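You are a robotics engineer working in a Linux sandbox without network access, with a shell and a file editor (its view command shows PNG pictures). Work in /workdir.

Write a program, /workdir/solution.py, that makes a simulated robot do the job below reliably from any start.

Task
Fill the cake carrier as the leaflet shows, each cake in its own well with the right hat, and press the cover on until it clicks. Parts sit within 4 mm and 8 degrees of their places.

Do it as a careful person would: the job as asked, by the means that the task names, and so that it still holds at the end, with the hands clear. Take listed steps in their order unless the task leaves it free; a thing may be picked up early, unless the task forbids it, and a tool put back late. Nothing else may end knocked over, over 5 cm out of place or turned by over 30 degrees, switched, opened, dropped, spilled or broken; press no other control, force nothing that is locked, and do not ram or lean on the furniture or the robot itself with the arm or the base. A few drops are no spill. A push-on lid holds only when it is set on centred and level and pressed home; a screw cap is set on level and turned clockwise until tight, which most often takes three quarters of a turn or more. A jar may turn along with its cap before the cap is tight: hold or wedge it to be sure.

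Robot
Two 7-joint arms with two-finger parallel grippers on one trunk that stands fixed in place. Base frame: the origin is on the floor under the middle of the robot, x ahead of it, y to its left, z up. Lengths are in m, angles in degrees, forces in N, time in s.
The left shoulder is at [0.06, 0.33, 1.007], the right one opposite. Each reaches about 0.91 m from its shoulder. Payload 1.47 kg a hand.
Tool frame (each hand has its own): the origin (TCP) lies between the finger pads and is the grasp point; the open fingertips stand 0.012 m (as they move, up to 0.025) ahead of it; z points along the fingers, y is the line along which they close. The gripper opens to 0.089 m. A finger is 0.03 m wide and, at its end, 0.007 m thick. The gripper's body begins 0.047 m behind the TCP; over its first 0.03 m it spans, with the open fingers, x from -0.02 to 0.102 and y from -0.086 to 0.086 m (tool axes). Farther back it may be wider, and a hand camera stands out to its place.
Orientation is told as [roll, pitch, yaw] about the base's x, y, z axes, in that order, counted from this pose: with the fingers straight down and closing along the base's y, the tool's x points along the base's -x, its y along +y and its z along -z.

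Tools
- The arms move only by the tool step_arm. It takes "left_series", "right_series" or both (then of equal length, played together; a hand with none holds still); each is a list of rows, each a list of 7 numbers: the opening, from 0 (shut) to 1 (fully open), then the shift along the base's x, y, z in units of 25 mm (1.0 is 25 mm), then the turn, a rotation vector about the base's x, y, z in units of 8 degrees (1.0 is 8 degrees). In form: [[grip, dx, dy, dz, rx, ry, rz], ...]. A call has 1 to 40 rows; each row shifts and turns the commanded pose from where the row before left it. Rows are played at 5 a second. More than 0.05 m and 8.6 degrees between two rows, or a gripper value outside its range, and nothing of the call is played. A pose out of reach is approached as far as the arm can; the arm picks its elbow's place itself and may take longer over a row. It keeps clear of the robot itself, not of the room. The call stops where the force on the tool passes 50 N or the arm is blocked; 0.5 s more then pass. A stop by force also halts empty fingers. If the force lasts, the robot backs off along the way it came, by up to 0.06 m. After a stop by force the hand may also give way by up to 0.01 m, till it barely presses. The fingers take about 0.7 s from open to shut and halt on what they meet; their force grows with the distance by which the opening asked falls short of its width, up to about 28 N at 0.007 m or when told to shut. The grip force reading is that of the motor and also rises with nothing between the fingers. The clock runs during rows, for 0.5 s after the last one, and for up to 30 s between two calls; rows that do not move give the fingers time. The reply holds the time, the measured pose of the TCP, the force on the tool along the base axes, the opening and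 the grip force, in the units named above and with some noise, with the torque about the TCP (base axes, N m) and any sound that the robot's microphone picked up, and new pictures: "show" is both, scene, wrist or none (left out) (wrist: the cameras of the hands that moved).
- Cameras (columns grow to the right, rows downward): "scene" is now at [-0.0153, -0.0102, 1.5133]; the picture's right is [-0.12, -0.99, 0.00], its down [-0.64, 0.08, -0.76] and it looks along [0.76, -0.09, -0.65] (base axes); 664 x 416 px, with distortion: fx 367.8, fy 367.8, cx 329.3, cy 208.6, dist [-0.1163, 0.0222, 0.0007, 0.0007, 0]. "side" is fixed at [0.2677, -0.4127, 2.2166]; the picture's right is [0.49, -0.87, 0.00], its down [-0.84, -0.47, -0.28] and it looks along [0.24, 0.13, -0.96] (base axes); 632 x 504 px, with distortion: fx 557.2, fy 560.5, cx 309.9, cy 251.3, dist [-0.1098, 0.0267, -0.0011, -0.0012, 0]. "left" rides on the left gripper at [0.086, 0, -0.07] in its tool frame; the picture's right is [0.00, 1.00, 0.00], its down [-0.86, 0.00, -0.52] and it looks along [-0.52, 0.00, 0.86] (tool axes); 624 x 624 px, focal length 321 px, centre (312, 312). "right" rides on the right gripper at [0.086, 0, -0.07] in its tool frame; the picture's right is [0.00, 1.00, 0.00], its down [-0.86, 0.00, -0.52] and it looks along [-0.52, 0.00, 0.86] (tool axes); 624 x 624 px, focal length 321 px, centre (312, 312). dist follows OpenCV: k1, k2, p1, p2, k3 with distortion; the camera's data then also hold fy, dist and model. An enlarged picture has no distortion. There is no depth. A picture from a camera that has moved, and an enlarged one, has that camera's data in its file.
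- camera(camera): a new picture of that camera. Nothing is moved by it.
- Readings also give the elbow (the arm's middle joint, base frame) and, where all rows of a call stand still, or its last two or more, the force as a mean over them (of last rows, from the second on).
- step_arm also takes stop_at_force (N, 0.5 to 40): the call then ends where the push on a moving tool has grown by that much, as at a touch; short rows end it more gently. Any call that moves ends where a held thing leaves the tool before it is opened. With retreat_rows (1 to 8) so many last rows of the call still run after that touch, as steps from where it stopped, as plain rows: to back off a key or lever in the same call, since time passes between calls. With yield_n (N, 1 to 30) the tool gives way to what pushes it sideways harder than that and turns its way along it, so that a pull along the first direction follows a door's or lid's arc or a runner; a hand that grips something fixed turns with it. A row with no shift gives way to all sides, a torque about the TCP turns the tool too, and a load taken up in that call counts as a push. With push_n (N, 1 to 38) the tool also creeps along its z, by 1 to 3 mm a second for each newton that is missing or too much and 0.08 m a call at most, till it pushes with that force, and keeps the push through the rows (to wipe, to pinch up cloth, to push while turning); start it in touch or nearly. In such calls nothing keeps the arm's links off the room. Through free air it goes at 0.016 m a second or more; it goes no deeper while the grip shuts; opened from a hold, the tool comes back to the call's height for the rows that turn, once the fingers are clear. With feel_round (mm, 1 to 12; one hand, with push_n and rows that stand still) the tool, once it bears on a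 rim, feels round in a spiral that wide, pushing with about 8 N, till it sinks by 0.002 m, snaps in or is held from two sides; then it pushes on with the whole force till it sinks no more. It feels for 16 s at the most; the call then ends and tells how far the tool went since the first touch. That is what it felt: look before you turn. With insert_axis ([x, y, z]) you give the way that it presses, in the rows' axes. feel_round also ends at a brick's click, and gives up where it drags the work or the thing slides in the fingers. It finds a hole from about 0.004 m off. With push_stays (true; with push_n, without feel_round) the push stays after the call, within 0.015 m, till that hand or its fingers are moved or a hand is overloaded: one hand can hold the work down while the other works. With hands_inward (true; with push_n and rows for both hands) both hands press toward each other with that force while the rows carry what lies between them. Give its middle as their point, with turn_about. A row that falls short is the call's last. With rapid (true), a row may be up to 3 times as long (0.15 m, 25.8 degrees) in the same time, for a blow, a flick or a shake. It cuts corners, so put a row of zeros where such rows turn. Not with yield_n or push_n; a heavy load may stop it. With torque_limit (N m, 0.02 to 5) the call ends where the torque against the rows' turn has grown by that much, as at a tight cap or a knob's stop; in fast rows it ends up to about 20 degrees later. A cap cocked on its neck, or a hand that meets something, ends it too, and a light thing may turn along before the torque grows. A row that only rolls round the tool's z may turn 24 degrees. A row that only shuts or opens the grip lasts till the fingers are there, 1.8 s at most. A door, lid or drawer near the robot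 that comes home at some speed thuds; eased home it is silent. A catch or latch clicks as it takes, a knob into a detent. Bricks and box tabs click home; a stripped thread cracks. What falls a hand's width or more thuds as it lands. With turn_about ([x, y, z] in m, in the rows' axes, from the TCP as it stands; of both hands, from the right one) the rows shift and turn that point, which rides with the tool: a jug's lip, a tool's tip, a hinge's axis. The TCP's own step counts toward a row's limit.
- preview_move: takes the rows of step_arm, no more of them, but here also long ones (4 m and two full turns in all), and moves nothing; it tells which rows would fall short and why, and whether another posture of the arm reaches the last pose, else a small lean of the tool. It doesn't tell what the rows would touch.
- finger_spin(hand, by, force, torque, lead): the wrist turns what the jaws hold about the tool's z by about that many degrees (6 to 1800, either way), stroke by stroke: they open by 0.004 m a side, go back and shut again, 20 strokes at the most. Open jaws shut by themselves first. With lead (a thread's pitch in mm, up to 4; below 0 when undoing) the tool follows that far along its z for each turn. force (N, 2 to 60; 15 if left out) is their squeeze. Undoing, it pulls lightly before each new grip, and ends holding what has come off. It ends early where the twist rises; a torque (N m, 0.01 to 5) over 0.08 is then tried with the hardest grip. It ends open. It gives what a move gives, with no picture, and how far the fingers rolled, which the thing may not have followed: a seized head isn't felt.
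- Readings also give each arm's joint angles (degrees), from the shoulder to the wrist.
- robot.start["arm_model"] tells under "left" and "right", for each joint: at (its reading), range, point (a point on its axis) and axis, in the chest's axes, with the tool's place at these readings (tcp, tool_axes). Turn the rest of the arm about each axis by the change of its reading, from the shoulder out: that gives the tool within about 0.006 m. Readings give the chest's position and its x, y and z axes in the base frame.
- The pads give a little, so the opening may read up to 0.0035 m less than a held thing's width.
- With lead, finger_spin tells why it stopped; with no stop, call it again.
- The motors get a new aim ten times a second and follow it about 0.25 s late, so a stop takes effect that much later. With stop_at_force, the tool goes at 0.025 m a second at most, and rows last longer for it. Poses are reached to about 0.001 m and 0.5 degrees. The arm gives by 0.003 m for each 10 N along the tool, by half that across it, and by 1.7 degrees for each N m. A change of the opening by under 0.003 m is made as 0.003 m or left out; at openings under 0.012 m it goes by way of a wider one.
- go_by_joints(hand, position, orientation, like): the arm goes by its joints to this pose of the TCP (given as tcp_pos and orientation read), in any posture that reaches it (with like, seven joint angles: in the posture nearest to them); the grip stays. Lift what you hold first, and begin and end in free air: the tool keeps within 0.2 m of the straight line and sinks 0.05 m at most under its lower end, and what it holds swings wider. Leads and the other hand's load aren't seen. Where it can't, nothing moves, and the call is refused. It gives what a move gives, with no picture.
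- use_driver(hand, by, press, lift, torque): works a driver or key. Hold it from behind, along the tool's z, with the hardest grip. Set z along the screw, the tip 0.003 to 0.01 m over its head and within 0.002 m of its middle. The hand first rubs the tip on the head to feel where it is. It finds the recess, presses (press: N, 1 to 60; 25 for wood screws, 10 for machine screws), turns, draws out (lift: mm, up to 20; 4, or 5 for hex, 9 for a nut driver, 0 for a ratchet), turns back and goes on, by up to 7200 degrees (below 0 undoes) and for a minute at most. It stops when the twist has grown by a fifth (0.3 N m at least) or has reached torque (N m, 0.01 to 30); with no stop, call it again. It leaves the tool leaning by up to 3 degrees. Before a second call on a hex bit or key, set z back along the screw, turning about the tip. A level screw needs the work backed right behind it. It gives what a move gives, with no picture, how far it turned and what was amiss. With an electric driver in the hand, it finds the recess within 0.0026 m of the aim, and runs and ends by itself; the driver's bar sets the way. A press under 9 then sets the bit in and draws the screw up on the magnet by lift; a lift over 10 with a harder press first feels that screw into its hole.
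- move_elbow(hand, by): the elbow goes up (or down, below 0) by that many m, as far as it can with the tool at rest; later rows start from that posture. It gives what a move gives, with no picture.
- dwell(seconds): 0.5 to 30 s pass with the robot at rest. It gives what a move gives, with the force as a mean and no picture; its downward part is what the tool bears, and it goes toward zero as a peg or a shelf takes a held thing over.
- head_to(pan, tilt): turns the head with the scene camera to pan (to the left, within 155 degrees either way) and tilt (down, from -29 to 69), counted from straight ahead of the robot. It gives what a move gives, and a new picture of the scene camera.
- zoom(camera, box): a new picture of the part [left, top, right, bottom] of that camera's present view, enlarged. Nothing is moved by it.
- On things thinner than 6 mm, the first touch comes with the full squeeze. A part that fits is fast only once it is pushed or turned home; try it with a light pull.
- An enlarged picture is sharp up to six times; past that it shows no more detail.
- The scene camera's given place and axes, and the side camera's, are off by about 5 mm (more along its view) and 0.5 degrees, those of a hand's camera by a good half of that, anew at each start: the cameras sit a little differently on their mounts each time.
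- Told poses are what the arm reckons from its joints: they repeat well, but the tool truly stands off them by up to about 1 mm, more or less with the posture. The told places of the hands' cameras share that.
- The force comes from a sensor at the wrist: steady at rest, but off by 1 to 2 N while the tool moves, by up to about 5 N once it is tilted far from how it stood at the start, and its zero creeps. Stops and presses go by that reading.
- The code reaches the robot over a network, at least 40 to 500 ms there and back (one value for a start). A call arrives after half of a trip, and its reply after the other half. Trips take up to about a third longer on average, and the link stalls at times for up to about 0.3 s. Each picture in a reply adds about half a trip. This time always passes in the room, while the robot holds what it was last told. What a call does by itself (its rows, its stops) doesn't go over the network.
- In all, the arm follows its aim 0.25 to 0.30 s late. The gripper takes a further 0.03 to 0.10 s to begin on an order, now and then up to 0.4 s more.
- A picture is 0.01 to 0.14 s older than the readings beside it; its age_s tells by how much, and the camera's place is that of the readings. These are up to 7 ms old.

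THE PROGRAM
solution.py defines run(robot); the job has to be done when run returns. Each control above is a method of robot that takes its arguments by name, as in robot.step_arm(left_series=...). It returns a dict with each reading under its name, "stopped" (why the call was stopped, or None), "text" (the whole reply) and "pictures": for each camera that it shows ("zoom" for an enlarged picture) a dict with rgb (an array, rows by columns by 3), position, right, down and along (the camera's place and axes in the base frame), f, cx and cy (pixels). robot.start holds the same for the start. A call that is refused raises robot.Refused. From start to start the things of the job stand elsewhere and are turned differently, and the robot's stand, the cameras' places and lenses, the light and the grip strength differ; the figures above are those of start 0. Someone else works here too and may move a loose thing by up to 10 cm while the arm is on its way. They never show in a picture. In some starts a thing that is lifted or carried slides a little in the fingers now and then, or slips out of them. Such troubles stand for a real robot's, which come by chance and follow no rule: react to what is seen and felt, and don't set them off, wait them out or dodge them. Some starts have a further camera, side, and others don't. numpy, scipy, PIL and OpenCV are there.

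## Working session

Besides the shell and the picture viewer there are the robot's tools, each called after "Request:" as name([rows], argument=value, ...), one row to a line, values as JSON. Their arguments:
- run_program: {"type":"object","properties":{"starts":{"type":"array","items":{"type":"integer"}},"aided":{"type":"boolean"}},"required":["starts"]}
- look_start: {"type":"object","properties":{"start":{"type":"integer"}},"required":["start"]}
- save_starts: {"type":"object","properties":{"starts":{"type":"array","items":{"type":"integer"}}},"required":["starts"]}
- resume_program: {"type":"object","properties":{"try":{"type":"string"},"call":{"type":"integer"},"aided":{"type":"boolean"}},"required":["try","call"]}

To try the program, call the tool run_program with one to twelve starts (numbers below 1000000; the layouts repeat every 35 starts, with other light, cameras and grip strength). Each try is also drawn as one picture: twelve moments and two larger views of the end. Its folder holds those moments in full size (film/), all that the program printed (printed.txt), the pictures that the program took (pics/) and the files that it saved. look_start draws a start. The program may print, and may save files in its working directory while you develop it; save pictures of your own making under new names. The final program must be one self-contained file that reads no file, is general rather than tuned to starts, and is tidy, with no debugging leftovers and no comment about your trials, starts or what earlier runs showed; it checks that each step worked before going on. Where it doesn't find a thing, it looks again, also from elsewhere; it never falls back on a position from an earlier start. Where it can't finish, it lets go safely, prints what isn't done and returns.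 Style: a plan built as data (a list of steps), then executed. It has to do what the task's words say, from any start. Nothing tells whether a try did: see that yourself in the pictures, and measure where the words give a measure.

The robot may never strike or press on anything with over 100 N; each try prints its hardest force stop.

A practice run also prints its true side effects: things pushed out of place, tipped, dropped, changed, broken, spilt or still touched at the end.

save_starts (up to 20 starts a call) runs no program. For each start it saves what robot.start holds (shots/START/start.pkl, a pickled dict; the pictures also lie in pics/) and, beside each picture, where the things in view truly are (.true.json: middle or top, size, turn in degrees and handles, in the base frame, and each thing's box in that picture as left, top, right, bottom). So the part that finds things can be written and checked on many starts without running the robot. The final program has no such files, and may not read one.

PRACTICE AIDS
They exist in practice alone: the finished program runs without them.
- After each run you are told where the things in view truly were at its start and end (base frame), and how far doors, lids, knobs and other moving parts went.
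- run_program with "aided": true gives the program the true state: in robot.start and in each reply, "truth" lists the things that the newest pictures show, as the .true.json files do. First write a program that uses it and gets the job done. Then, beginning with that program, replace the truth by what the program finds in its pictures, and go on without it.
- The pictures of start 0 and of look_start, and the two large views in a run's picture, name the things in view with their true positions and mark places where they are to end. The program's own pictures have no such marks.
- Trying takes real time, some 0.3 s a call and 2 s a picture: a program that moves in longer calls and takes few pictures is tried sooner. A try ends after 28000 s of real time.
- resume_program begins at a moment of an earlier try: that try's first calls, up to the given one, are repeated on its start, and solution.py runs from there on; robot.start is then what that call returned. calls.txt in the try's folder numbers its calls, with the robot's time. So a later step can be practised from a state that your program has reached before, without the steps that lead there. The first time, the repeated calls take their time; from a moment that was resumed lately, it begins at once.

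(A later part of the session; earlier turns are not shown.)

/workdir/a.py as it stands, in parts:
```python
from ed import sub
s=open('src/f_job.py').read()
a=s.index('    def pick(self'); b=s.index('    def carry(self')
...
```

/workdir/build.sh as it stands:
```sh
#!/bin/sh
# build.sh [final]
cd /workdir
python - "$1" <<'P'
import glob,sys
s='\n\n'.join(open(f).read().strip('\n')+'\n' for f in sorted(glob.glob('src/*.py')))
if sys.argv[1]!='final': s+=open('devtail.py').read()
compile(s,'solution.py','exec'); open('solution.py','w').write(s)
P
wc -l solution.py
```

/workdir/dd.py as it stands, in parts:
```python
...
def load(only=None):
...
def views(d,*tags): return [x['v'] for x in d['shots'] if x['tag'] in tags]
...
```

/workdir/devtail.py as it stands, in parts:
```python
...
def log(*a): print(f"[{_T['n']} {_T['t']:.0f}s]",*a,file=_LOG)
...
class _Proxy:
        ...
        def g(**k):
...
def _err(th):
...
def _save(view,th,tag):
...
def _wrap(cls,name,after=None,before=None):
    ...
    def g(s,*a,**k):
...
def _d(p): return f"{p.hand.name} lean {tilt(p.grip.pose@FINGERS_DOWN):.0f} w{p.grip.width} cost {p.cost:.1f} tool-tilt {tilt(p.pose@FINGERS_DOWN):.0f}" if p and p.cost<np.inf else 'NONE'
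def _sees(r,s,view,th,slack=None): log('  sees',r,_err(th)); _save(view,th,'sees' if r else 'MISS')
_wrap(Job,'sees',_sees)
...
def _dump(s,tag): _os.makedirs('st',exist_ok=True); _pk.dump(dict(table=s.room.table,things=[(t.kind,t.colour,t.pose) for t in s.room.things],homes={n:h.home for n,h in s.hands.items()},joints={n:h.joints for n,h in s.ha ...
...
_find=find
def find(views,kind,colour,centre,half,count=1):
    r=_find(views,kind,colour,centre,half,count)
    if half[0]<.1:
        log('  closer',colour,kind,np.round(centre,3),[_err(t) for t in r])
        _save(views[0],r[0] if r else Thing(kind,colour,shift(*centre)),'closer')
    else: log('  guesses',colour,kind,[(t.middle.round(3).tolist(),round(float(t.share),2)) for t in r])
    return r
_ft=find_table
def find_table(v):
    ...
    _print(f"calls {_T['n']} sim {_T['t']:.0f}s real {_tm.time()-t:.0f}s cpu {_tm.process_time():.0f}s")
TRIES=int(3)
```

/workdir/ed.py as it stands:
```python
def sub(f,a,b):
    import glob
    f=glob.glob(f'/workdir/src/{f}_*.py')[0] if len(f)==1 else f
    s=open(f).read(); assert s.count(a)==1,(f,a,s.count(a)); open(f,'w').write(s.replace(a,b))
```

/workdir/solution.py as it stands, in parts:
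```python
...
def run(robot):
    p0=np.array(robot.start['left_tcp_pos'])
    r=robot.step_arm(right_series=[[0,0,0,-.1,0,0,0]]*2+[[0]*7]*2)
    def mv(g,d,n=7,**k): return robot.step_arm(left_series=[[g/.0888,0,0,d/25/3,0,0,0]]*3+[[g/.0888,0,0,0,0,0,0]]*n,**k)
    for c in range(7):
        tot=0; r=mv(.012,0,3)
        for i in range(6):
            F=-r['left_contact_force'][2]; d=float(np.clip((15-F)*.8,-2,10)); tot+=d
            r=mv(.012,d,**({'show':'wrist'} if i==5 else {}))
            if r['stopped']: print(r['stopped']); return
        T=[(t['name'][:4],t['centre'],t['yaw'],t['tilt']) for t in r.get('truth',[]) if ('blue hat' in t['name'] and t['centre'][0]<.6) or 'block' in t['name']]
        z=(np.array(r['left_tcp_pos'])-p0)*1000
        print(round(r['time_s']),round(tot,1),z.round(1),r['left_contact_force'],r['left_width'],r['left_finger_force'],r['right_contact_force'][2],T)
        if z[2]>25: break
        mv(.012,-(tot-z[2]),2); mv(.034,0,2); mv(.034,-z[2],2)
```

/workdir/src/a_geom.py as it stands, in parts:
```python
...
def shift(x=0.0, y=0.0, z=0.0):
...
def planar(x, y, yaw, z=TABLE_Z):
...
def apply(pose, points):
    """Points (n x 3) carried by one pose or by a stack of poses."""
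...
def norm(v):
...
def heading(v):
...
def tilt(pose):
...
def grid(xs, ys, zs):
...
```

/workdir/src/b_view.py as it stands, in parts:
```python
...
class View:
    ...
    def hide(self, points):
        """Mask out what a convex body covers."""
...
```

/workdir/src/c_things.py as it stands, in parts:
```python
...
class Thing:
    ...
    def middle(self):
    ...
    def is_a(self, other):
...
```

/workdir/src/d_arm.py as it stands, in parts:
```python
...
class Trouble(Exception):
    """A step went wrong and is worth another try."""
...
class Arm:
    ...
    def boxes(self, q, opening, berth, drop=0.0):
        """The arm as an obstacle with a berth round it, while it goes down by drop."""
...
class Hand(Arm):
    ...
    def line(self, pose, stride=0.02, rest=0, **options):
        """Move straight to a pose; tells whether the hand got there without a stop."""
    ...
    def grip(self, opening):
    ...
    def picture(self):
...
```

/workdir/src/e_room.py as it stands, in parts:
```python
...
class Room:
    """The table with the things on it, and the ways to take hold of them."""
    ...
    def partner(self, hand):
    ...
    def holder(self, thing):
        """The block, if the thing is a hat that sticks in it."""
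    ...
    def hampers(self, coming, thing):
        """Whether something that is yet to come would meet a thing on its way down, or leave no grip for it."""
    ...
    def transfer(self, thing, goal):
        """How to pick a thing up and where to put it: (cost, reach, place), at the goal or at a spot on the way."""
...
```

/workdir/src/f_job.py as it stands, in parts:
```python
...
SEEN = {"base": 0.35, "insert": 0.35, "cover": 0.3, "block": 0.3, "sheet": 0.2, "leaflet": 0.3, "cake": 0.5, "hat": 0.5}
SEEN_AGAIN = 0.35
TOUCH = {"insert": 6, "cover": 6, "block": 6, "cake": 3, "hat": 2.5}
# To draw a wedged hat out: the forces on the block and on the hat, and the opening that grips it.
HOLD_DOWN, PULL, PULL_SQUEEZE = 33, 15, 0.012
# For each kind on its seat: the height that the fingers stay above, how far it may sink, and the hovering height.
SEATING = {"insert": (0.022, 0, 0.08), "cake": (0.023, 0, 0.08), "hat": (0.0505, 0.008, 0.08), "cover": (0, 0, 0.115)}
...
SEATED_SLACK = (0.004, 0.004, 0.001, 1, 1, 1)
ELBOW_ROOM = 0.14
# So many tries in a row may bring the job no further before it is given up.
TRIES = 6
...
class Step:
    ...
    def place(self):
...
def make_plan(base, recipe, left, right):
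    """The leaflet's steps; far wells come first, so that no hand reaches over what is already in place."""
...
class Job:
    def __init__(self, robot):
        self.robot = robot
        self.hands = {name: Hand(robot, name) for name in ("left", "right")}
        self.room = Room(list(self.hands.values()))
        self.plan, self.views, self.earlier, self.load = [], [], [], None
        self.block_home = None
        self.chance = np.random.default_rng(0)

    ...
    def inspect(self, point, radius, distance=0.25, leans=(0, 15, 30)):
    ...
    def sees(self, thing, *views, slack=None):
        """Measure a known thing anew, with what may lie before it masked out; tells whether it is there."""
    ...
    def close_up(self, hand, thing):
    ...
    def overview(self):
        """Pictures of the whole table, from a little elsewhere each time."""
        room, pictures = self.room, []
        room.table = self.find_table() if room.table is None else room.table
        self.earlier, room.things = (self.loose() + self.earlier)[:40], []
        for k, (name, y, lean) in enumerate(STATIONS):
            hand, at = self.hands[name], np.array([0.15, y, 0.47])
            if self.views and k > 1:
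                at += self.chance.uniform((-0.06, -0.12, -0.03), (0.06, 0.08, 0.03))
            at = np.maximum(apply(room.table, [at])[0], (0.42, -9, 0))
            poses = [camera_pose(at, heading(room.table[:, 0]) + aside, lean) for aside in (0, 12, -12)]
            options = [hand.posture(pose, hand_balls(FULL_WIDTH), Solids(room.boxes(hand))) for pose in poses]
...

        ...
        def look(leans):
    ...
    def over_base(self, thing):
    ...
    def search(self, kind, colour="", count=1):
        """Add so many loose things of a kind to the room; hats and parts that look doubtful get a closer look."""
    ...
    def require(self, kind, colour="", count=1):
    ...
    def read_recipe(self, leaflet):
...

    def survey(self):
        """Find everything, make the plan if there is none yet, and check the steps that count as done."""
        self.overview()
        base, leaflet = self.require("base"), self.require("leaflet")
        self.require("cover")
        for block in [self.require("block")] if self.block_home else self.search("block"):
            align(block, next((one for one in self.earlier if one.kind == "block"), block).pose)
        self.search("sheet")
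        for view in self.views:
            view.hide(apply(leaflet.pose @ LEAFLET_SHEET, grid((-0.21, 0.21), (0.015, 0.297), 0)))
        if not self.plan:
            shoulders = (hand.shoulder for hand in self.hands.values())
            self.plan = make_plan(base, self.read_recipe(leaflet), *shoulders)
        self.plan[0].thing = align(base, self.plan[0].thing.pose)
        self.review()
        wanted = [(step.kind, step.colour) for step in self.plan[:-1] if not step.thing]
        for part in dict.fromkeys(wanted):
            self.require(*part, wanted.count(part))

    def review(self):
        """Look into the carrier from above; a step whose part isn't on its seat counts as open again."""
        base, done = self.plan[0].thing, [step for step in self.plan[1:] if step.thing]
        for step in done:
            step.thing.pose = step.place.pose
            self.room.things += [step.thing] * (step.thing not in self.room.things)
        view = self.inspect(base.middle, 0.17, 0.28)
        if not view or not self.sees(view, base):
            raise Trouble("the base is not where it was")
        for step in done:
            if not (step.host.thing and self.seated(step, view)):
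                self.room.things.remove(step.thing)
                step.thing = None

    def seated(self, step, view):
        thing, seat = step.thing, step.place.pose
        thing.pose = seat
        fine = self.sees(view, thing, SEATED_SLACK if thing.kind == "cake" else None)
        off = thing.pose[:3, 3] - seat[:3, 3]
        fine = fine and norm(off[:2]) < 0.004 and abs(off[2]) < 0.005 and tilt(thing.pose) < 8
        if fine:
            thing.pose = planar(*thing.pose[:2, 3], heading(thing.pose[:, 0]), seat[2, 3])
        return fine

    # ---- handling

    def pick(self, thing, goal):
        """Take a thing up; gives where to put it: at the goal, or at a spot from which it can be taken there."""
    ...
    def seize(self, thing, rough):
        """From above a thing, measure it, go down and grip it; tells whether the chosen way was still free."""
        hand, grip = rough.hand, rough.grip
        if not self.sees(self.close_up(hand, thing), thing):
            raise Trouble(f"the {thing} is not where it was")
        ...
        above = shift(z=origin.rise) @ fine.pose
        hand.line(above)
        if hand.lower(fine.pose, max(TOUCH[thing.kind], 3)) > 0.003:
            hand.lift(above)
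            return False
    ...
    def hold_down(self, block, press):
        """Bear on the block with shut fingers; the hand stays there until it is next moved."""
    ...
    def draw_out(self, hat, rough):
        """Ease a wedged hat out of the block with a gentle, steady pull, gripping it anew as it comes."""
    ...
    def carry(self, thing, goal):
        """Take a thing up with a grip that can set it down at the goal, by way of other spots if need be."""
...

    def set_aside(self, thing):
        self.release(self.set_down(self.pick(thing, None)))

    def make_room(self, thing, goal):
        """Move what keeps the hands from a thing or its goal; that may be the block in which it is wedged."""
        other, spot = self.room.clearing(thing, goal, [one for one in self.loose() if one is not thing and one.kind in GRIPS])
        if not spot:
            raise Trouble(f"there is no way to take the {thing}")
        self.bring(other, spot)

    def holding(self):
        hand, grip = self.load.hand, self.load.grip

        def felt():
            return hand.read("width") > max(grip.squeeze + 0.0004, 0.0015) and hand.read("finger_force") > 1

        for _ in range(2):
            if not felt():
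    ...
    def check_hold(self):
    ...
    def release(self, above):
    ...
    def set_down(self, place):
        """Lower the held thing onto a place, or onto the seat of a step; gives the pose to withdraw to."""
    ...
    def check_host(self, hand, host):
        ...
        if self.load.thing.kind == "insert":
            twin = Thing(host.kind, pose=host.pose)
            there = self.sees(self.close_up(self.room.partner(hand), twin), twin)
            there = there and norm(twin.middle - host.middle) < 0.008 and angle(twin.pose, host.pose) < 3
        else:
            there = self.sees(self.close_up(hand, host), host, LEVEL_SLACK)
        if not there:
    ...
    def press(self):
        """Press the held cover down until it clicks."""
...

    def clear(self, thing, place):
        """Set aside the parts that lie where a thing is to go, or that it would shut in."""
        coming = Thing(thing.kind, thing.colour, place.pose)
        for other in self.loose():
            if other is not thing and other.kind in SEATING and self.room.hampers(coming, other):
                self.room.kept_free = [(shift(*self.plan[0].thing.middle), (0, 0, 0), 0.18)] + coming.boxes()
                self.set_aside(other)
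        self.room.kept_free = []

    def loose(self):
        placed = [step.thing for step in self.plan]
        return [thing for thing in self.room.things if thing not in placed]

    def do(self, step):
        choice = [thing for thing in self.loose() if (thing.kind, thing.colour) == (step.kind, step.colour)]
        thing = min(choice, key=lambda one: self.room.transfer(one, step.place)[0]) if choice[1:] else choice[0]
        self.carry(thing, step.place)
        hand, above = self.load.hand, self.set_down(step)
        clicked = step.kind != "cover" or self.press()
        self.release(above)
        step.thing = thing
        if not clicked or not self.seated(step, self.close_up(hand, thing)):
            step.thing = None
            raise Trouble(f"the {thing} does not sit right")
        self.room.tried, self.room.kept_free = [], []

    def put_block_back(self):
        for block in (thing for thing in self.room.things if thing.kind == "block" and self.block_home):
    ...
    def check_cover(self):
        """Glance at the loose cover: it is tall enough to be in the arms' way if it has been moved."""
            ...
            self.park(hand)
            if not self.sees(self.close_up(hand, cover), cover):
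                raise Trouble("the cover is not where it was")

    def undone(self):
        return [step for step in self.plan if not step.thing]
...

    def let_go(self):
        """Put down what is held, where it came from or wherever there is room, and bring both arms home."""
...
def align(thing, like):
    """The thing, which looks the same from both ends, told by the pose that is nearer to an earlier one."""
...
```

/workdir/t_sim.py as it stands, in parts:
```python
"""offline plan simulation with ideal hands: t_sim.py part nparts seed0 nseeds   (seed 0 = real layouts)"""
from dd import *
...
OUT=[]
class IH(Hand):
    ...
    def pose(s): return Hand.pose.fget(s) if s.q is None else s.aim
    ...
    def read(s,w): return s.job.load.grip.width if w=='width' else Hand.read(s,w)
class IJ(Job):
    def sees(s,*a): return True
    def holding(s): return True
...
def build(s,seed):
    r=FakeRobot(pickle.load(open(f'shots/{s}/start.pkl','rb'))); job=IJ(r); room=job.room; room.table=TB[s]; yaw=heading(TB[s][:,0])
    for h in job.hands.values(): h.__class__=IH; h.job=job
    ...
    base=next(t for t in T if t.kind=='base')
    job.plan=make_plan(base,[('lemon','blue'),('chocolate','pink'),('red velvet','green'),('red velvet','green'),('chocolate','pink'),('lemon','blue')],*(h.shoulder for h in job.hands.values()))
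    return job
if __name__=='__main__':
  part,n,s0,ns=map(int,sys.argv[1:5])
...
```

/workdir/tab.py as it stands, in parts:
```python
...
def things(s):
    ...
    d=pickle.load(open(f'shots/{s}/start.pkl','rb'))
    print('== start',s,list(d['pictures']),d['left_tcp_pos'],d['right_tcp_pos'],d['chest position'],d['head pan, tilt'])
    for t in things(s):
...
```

```bash
cd /workdir && python - <<'E'
from ed import sub
s=open('src/f_job.py').read()
i=s.index('    def survey(self'); j=s.index('    # ---- handling')
s=s[:i]+'''    def survey(self):
        """Find everything, make the plan if there is none yet, and see which of its steps are done."""
        self.overview()
        self.base, leaflet = self.require("base"), self.require("leaflet")
        for block in [self.require("block")] if self.block_home else self.search("block"):
            align(block, next((one for one in self.earlier if one.kind == "block"), block).pose)
        self.search("sheet")
        cover = self.require("cover")
        for view in self.views:
            view.hide(apply(leaflet.pose @ LEAFLET_SHEET, grid((-0.21, 0.21), (0.015, 0.297), 0)))
        if not self.plan:
            shoulders = (hand.shoulder for hand in self.hands.values())
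            self.plan = make_plan(self.base, self.read_recipe(leaflet), *shoulders)
        self.plan[0].thing = align(self.base, self.plan[0].thing.pose)
        for step in self.done():
            step.thing.pose = step.place.pose
            self.room.things.append(step.thing)
        if self.over_base(cover):
            self.set_aside(cover)
        self.views.append(self.review())
        wanted = [(step.kind, step.colour) for step in self.undone()[:-1]]
        for part in dict.fromkeys(wanted):
            self.require(*part, wanted.count(part))

    def review(self):
        """Look into the carrier from above: a step counts as done if its part is on its seat. Gives the picture."""
        view = self.inspect(self.base.middle, 0.17, 0.28)
        if not view or not self.sees(self.base, view):
            raise Trouble("the base is not where it was")
        for step in self.plan[1:-1]:
            thing, least = step.thing or Thing(step.kind, step.colour), 0 if step.thing else SURE[step.kind]
            self.room.things = [other for other in self.room.things if other is not thing]
            step.thing = None
            if step.host.thing and self.seated(thing, step, view) and thing.share > least:
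                step.thing = thing
                self.room.things.append(thing)
        return view

    def seated(self, thing, step, view):
        thing.pose = seat = step.place.pose
        fine = self.sees(thing, view, slack=SEATED_SLACK if thing.kind == "cake" else None)
        off = thing.pose[:3, 3] - seat[:3, 3]
        fine = fine and norm(off[:2]) < 0.004 and abs(off[2]) < 0.005 and tilt(thing.pose) < 8
        if fine:
            thing.pose = planar(*thing.pose[:2, 3], heading(thing.pose[:, 0]), seat[2, 3])
        return fine

'''+s[j:]
open('src/f_job.py','w').write(s)
sub('f','self.sees(self.close_up(hand, thing), thing)','self.sees(thing, self.close_up(hand, thing))')
sub('f','self.sees(self.close_up(self.room.partner(hand), twin), twin)','self.sees(twin, self.close_up(self.room.partner(hand), twin))')
sub('f','twin = Thing(host.kind, pose=host.pose)','twin = host.at(host.pose)')
sub('f','self.sees(self.close_up(hand, host), host, LEVEL_SLACK)','self.sees(host, self.close_up(hand, host), slack=LEVEL_SLACK)')
sub('f','self.sees(self.close_up(hand, cover), cover)','self.sees(cover, self.close_up(hand, cover))')
sub('f','SEEN_AGAIN = 0.35\n','''SEEN_AGAIN = 0.35
# The share from which a part needs no closer look.
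SURE = {"insert": 0.65, "cover": 0.55, "cake": 0.7, "hat": 0.7}
''')
sub('f','ELBOW_ROOM = 0.14\n','FREE_SLACK = (0.006, 0.006, 0.012, 12, 12, 12)\n')
sub('f','''        self.block_home = None
''','''        self.base = self.block_home = None
''')
sub('f','''    def set_aside(self, thing):
        self.release(self.set_down(self.pick(thing, None)))
''','''    def set_aside(self, thing):
        self.room.kept_free.append((shift(*self.base.middle), (0, 0, 0), 0.18))
        self.release(self.set_down(self.pick(thing, None)))
        self.room.kept_free = []

    def dig_out(self, stray):
        """Take a part out of the carrier that doesn't belong there, after those that leave the fingers no room."""
        while not self.room.transfer(stray, None)[1]:
            done = sorted(self.done(), key=lambda step: norm((step.thing.middle - stray.middle)[:2]))
            topmost = (step for step in done if step.colour and not any(other.host is step for other in done))
            step = next((step for step in topmost if self.room.transfer(step.thing, None)[1]), None)
            if not step:
                break
            neighbour, step.thing = step.thing, None
            self.set_aside(neighbour)
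        self.set_aside(stray)
''')
s=open('src/f_job.py').read()
i=s.index('    def clear(self'); j=s.index('    def put_block_back')
s=s[:i]+'''    def clear(self, thing, place):
        """Set aside the parts that lie where a thing is to go, or that it would shut in."""
        coming = thing.at(place.pose)
        for other in self.loose():
            if other is not thing and other.kind in SEATING and self.room.hampers(coming, other):
                self.room.kept_free = coming.boxes()
                self.set_aside(other)

    def loose(self):
        placed = [step.thing for step in self.plan]
        return [thing for thing in self.room.things if thing not in placed]

    def do(self, step):
        choice = [thing for thing in self.loose() if thing.is_a(step)]
        thing = min(choice, key=lambda one: self.room.transfer(one, step.place)[0]) if choice[1:] else choice[0]
        self.carry(thing, step.place)
        hand, above = self.load.hand, self.set_down(step)
        if step.kind == "cover" and self.press():
            step.thing = thing
        self.release(above)
        if step.kind != "cover" and self.seated(thing, step, self.close_up(hand, thing)):
            step.thing = thing
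        if not step.thing:
            raise Trouble(f"the {thing} does not sit right")
        self.room.tried = []

'''+s[j:]
i=s.index('    def undone(self'); j=s.index('    def let_go')
s=s[:i]+'''    def done(self):
        return [step for step in self.plan[1:] if step.thing]

    def undone(self):
        return [step for step in self.plan if not step.thing]

    def work(self):
        self.survey()
        for thing in self.loose():
            if thing.colour and self.over_base(thing):
                self.dig_out(thing)
        for step in self.undone():
            if step.kind == "cover":
                self.put_block_back()
                self.review()
                if self.undone() != [step]:
                    raise Trouble(f"the {self.undone()[0]} has left its place")
            self.do(step)
            self.check_cover()

'''+s[j:]
open('src/f_job.py','w').write(s)
sub('f','self.earlier, room.things = (self.loose() + self.earlier)[:40], []','self.earlier, room.things, room.kept_free = (self.loose() + self.earlier)[:40], [], []')
# devtail
sub('devtail.py',"def _sees(r,s,view,th,slack=None): log('  sees',r,_err(th)); _save(view,th,'sees' if r else 'MISS')",
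"""def _sees(r,s,th,*views,slack=None):
    if slack is FREE_SLACK: _T['vs']=views; return
    if not r and th not in s.room.things and sys._getframe(3).f_code.co_name=='review' and sys._getframe(3).f_locals['least']: return
    log('  sees',r,_err(th)); _save(views[0],th,'sees' if r else 'MISS')
import sys
def _lc0(s,g): _T['vs']=None; _T['ins']=[]
def _lc(r,s,g):
    log('  closer',g,g.middle.round(3),len(_T['ins']),[_err(t) for t in r])
    for k,v in enumerate(_T['ins']): _save(v,r[0] if r else g,'closer' if len(_T['ins'])==1 else f'stereo{k}')
_wrap(Job,'look_closer',_lc,_lc0)
_wrap(Job,'inspect',lambda r,s,*a,**k:r and _T.setdefault('ins',[]).append(r))
_wrap(Job,'dig_out',None,lambda s,t:(log('DIG OUT',t),_dump(s,'dig')))""")
s=open('devtail.py').read()
i=s.index('def find(views'); j=s.index('_ft=find_table')
s=s[:i]+'''def find(views,part,centre,half,count):
    r=_find(views,part,centre,half,count)
    if half[0]>.1: log('  guesses',part,[(t.middle.round(3).tolist(),round(float(t.share),2)) for t in r])
    return r
'''+s[j:]
open('devtail.py','w').write(s)
sub('t_sim.py',"def sees(s,*a): return True","def sees(s,*a,**k): return True\n    def review(s): pass\n    def draw_out(s,hat,r): s.hold_down(s.room.holder(hat),r.helper); return s.seize(hat,r)")
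sub('t_sim.py',"    job.plan=make_plan","    job.base=base\n    job.plan=make_plan")
sub('dd.py',"    return job\ndef truth","    job.base=job.plan[0].thing\n    return job\ndef truth")
E
./build.sh && sh sim.sh 0 1 | cut -c1-170
```

```text
1957 solution.py
0 0 ok l25 l35 r10 r10 l10 l10 l10 r66 r105> r66 r72 r120> r66 r120> r66 r66 r30 18s
0 2 ok r20 r10 r25 r10 l10 l10 l10 r92> r66 r105> r66 r105> r66 r105> r66 r105> r66 r105> l66 r0 23s
0 5 ok l25 r25 r25 r10 l25 l10 l10 r66 r120> l66 r66 l66 r105> r66 r105> r66 r68!> r30 24s
0 7 ok l10 l10 l10 l10 l10 l10 l10 l120> l66 r66 l92> l66 r105> l66 r66 r105> l66 r30 17s
0 9 ok l35 r25 l35 r10 l10 l10 l10 l92> l66 r66 r66 r120> l66 r66 r120P> l66 r15 16s
0 12 ok l10 l25 l10 l10 l10 l10 l10 r66 r66 r66 l66 r66 r105> r66 r45 20s
0 14 ok l25 l25 r10 l25 l10 l10 l10 r66 r66 r92> r66 r105P> l66 r105> l66 r92> r66 r45 21s
0 1 ok l10 l25 r10 r10 l10 l10 l10 r72 r120> l66 r66 r66 r120> r66 r105> r66 r0 20s
0 3 ok l25 r25 r10 r25 l10 l10 l10 r66 r66 r105> l66 r92P> r66 r92> l66 r66 r15 17s
0 6 ok r60!> l25 r10 r10 r10 l10 l10 l10 r105> l66 r66 r60 r15 r92> l66 r66 r66 r15 23s
0 8 ok l25 r10 r25 r10 l10 l10 l10 r105> r66 r105> r66 r66 r66 l105> l66 r92> r66 r30 28s
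0 11 ok l25> l20 r25 l35 r10 l10 l10 l10 r66 r66 l92> l66 r105P> r66 r105> l66 r66 r25!> r15 23s
0 13 ok r35 r10 r10 r10 l10 l10 l10 r120> l66 r66 r66 r66 r105> r66 r92P> r66 r0 20s
0 18 ok l10 l10 r10 l10 l10 l10 r25 r66 r66 r66 l66 r105> l66 r105> r66 r0 20s
```

```bash
cd /workdir && python - <<'E'
from ed import sub
import pickle
sub('f','''            hand.line(above)
            short = hand.lower''','''            hand.line(above)
            self.check_hold()
            short = hand.lower''')
sig={s:[round(x,4) for x in (lambda d:list(d['left_tcp_pos'])+list(d['right_tcp_pos']))(pickle.load(open(f'shots/{s}/start.pkl','rb')))] for s in range(20)}
open('inject.py','w').write('''
# ---- dev injection
_SIG='''+repr(sig)+'''
_DROPS={0:[('cake',3,.02,.02,0),('hat',2,.03,0,0),('cover',1,0,0,-.09)],
1:[('insert',1,.03,.02,0),('hat',4,0,0,0)],
2:[('cake',6,.04,.03,0),('hat',1,-.02,-.02,.02)],
3:[('insert',1,.004,0,0),('cake',1,-.038,0,0),('hat',6,.03,.03,0)],
4:[('cake',5,.01,0,0),('hat',3,0,-.04,0),('cover',1,.01,.01,0)],
7:[('cake',2,-.03,.04,.03),('hat',5,.02,0,0),('cover',1,.03,-.04,0)],
9:[('hat',1,0,0,0)],
12:[('insert',1,-.05,.06,.02),('cake',4,.02,0,0),('hat',2,-.03,-.03,0)],
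13:[('hat',1,-.03,-.01,0),('hat',3,-.01,-.03,0),('hat',5,.02,.02,0)]}
_SKEW={5:(7,7.9),9:(8.3,99)}
_C={}
def _ch(r,s,hand,host):
    k=s.load.thing.kind; _C[k]=_C.get(k,0)+1
    for kind,n,*d in _DROPS.get(_T['s'],[]):
        if (kind,n)==(k,_C[k]):
            log('INJECT DROP',s.load.thing,d); o=hand.opening
            hand.line(shift(*d)@hand.aim,.005,rest=1); hand.grip(min(s.load.grip.release+.01,FULL_WIDTH)); hand.line(shift(z=max(-d[2],0)+.02)@hand.aim); hand.grip(o); s.check_hold()
_wrap(Job,'check_host',_ch)
_run2=run
def run(robot):
    x=np.r_[robot.start['left_tcp_pos'],robot.start['right_tcp_pos']]; s=min(_SIG,key=lambda s:norm(x-_SIG[s]))
    _T['s']=s if norm(x-_SIG[s])<.003 else None
    if _T['s'] in _SKEW:
        a,b=_SKEW[s]; f=Room.picks
        def picks(r,th,dearest=AWKWARD):
            P=f(r,th,dearest)
            if th.kind=='cover' and not _T.get('skewed'): P=[p for p in P if a<=p.grip.cost<=b]
            return P
        Room.picks=picks
        _wrap(Job,'release',None,lambda j,a:j.load.thing.kind=='cover' and _T.update(skewed=1))
    _run2(robot)
''')
E
sed -i 's/TRIES=int(3)/TRIES=int(4)/' devtail.py; ./build.sh && cat inject.py >> solution.py
```

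```text
1958 solution.py
```

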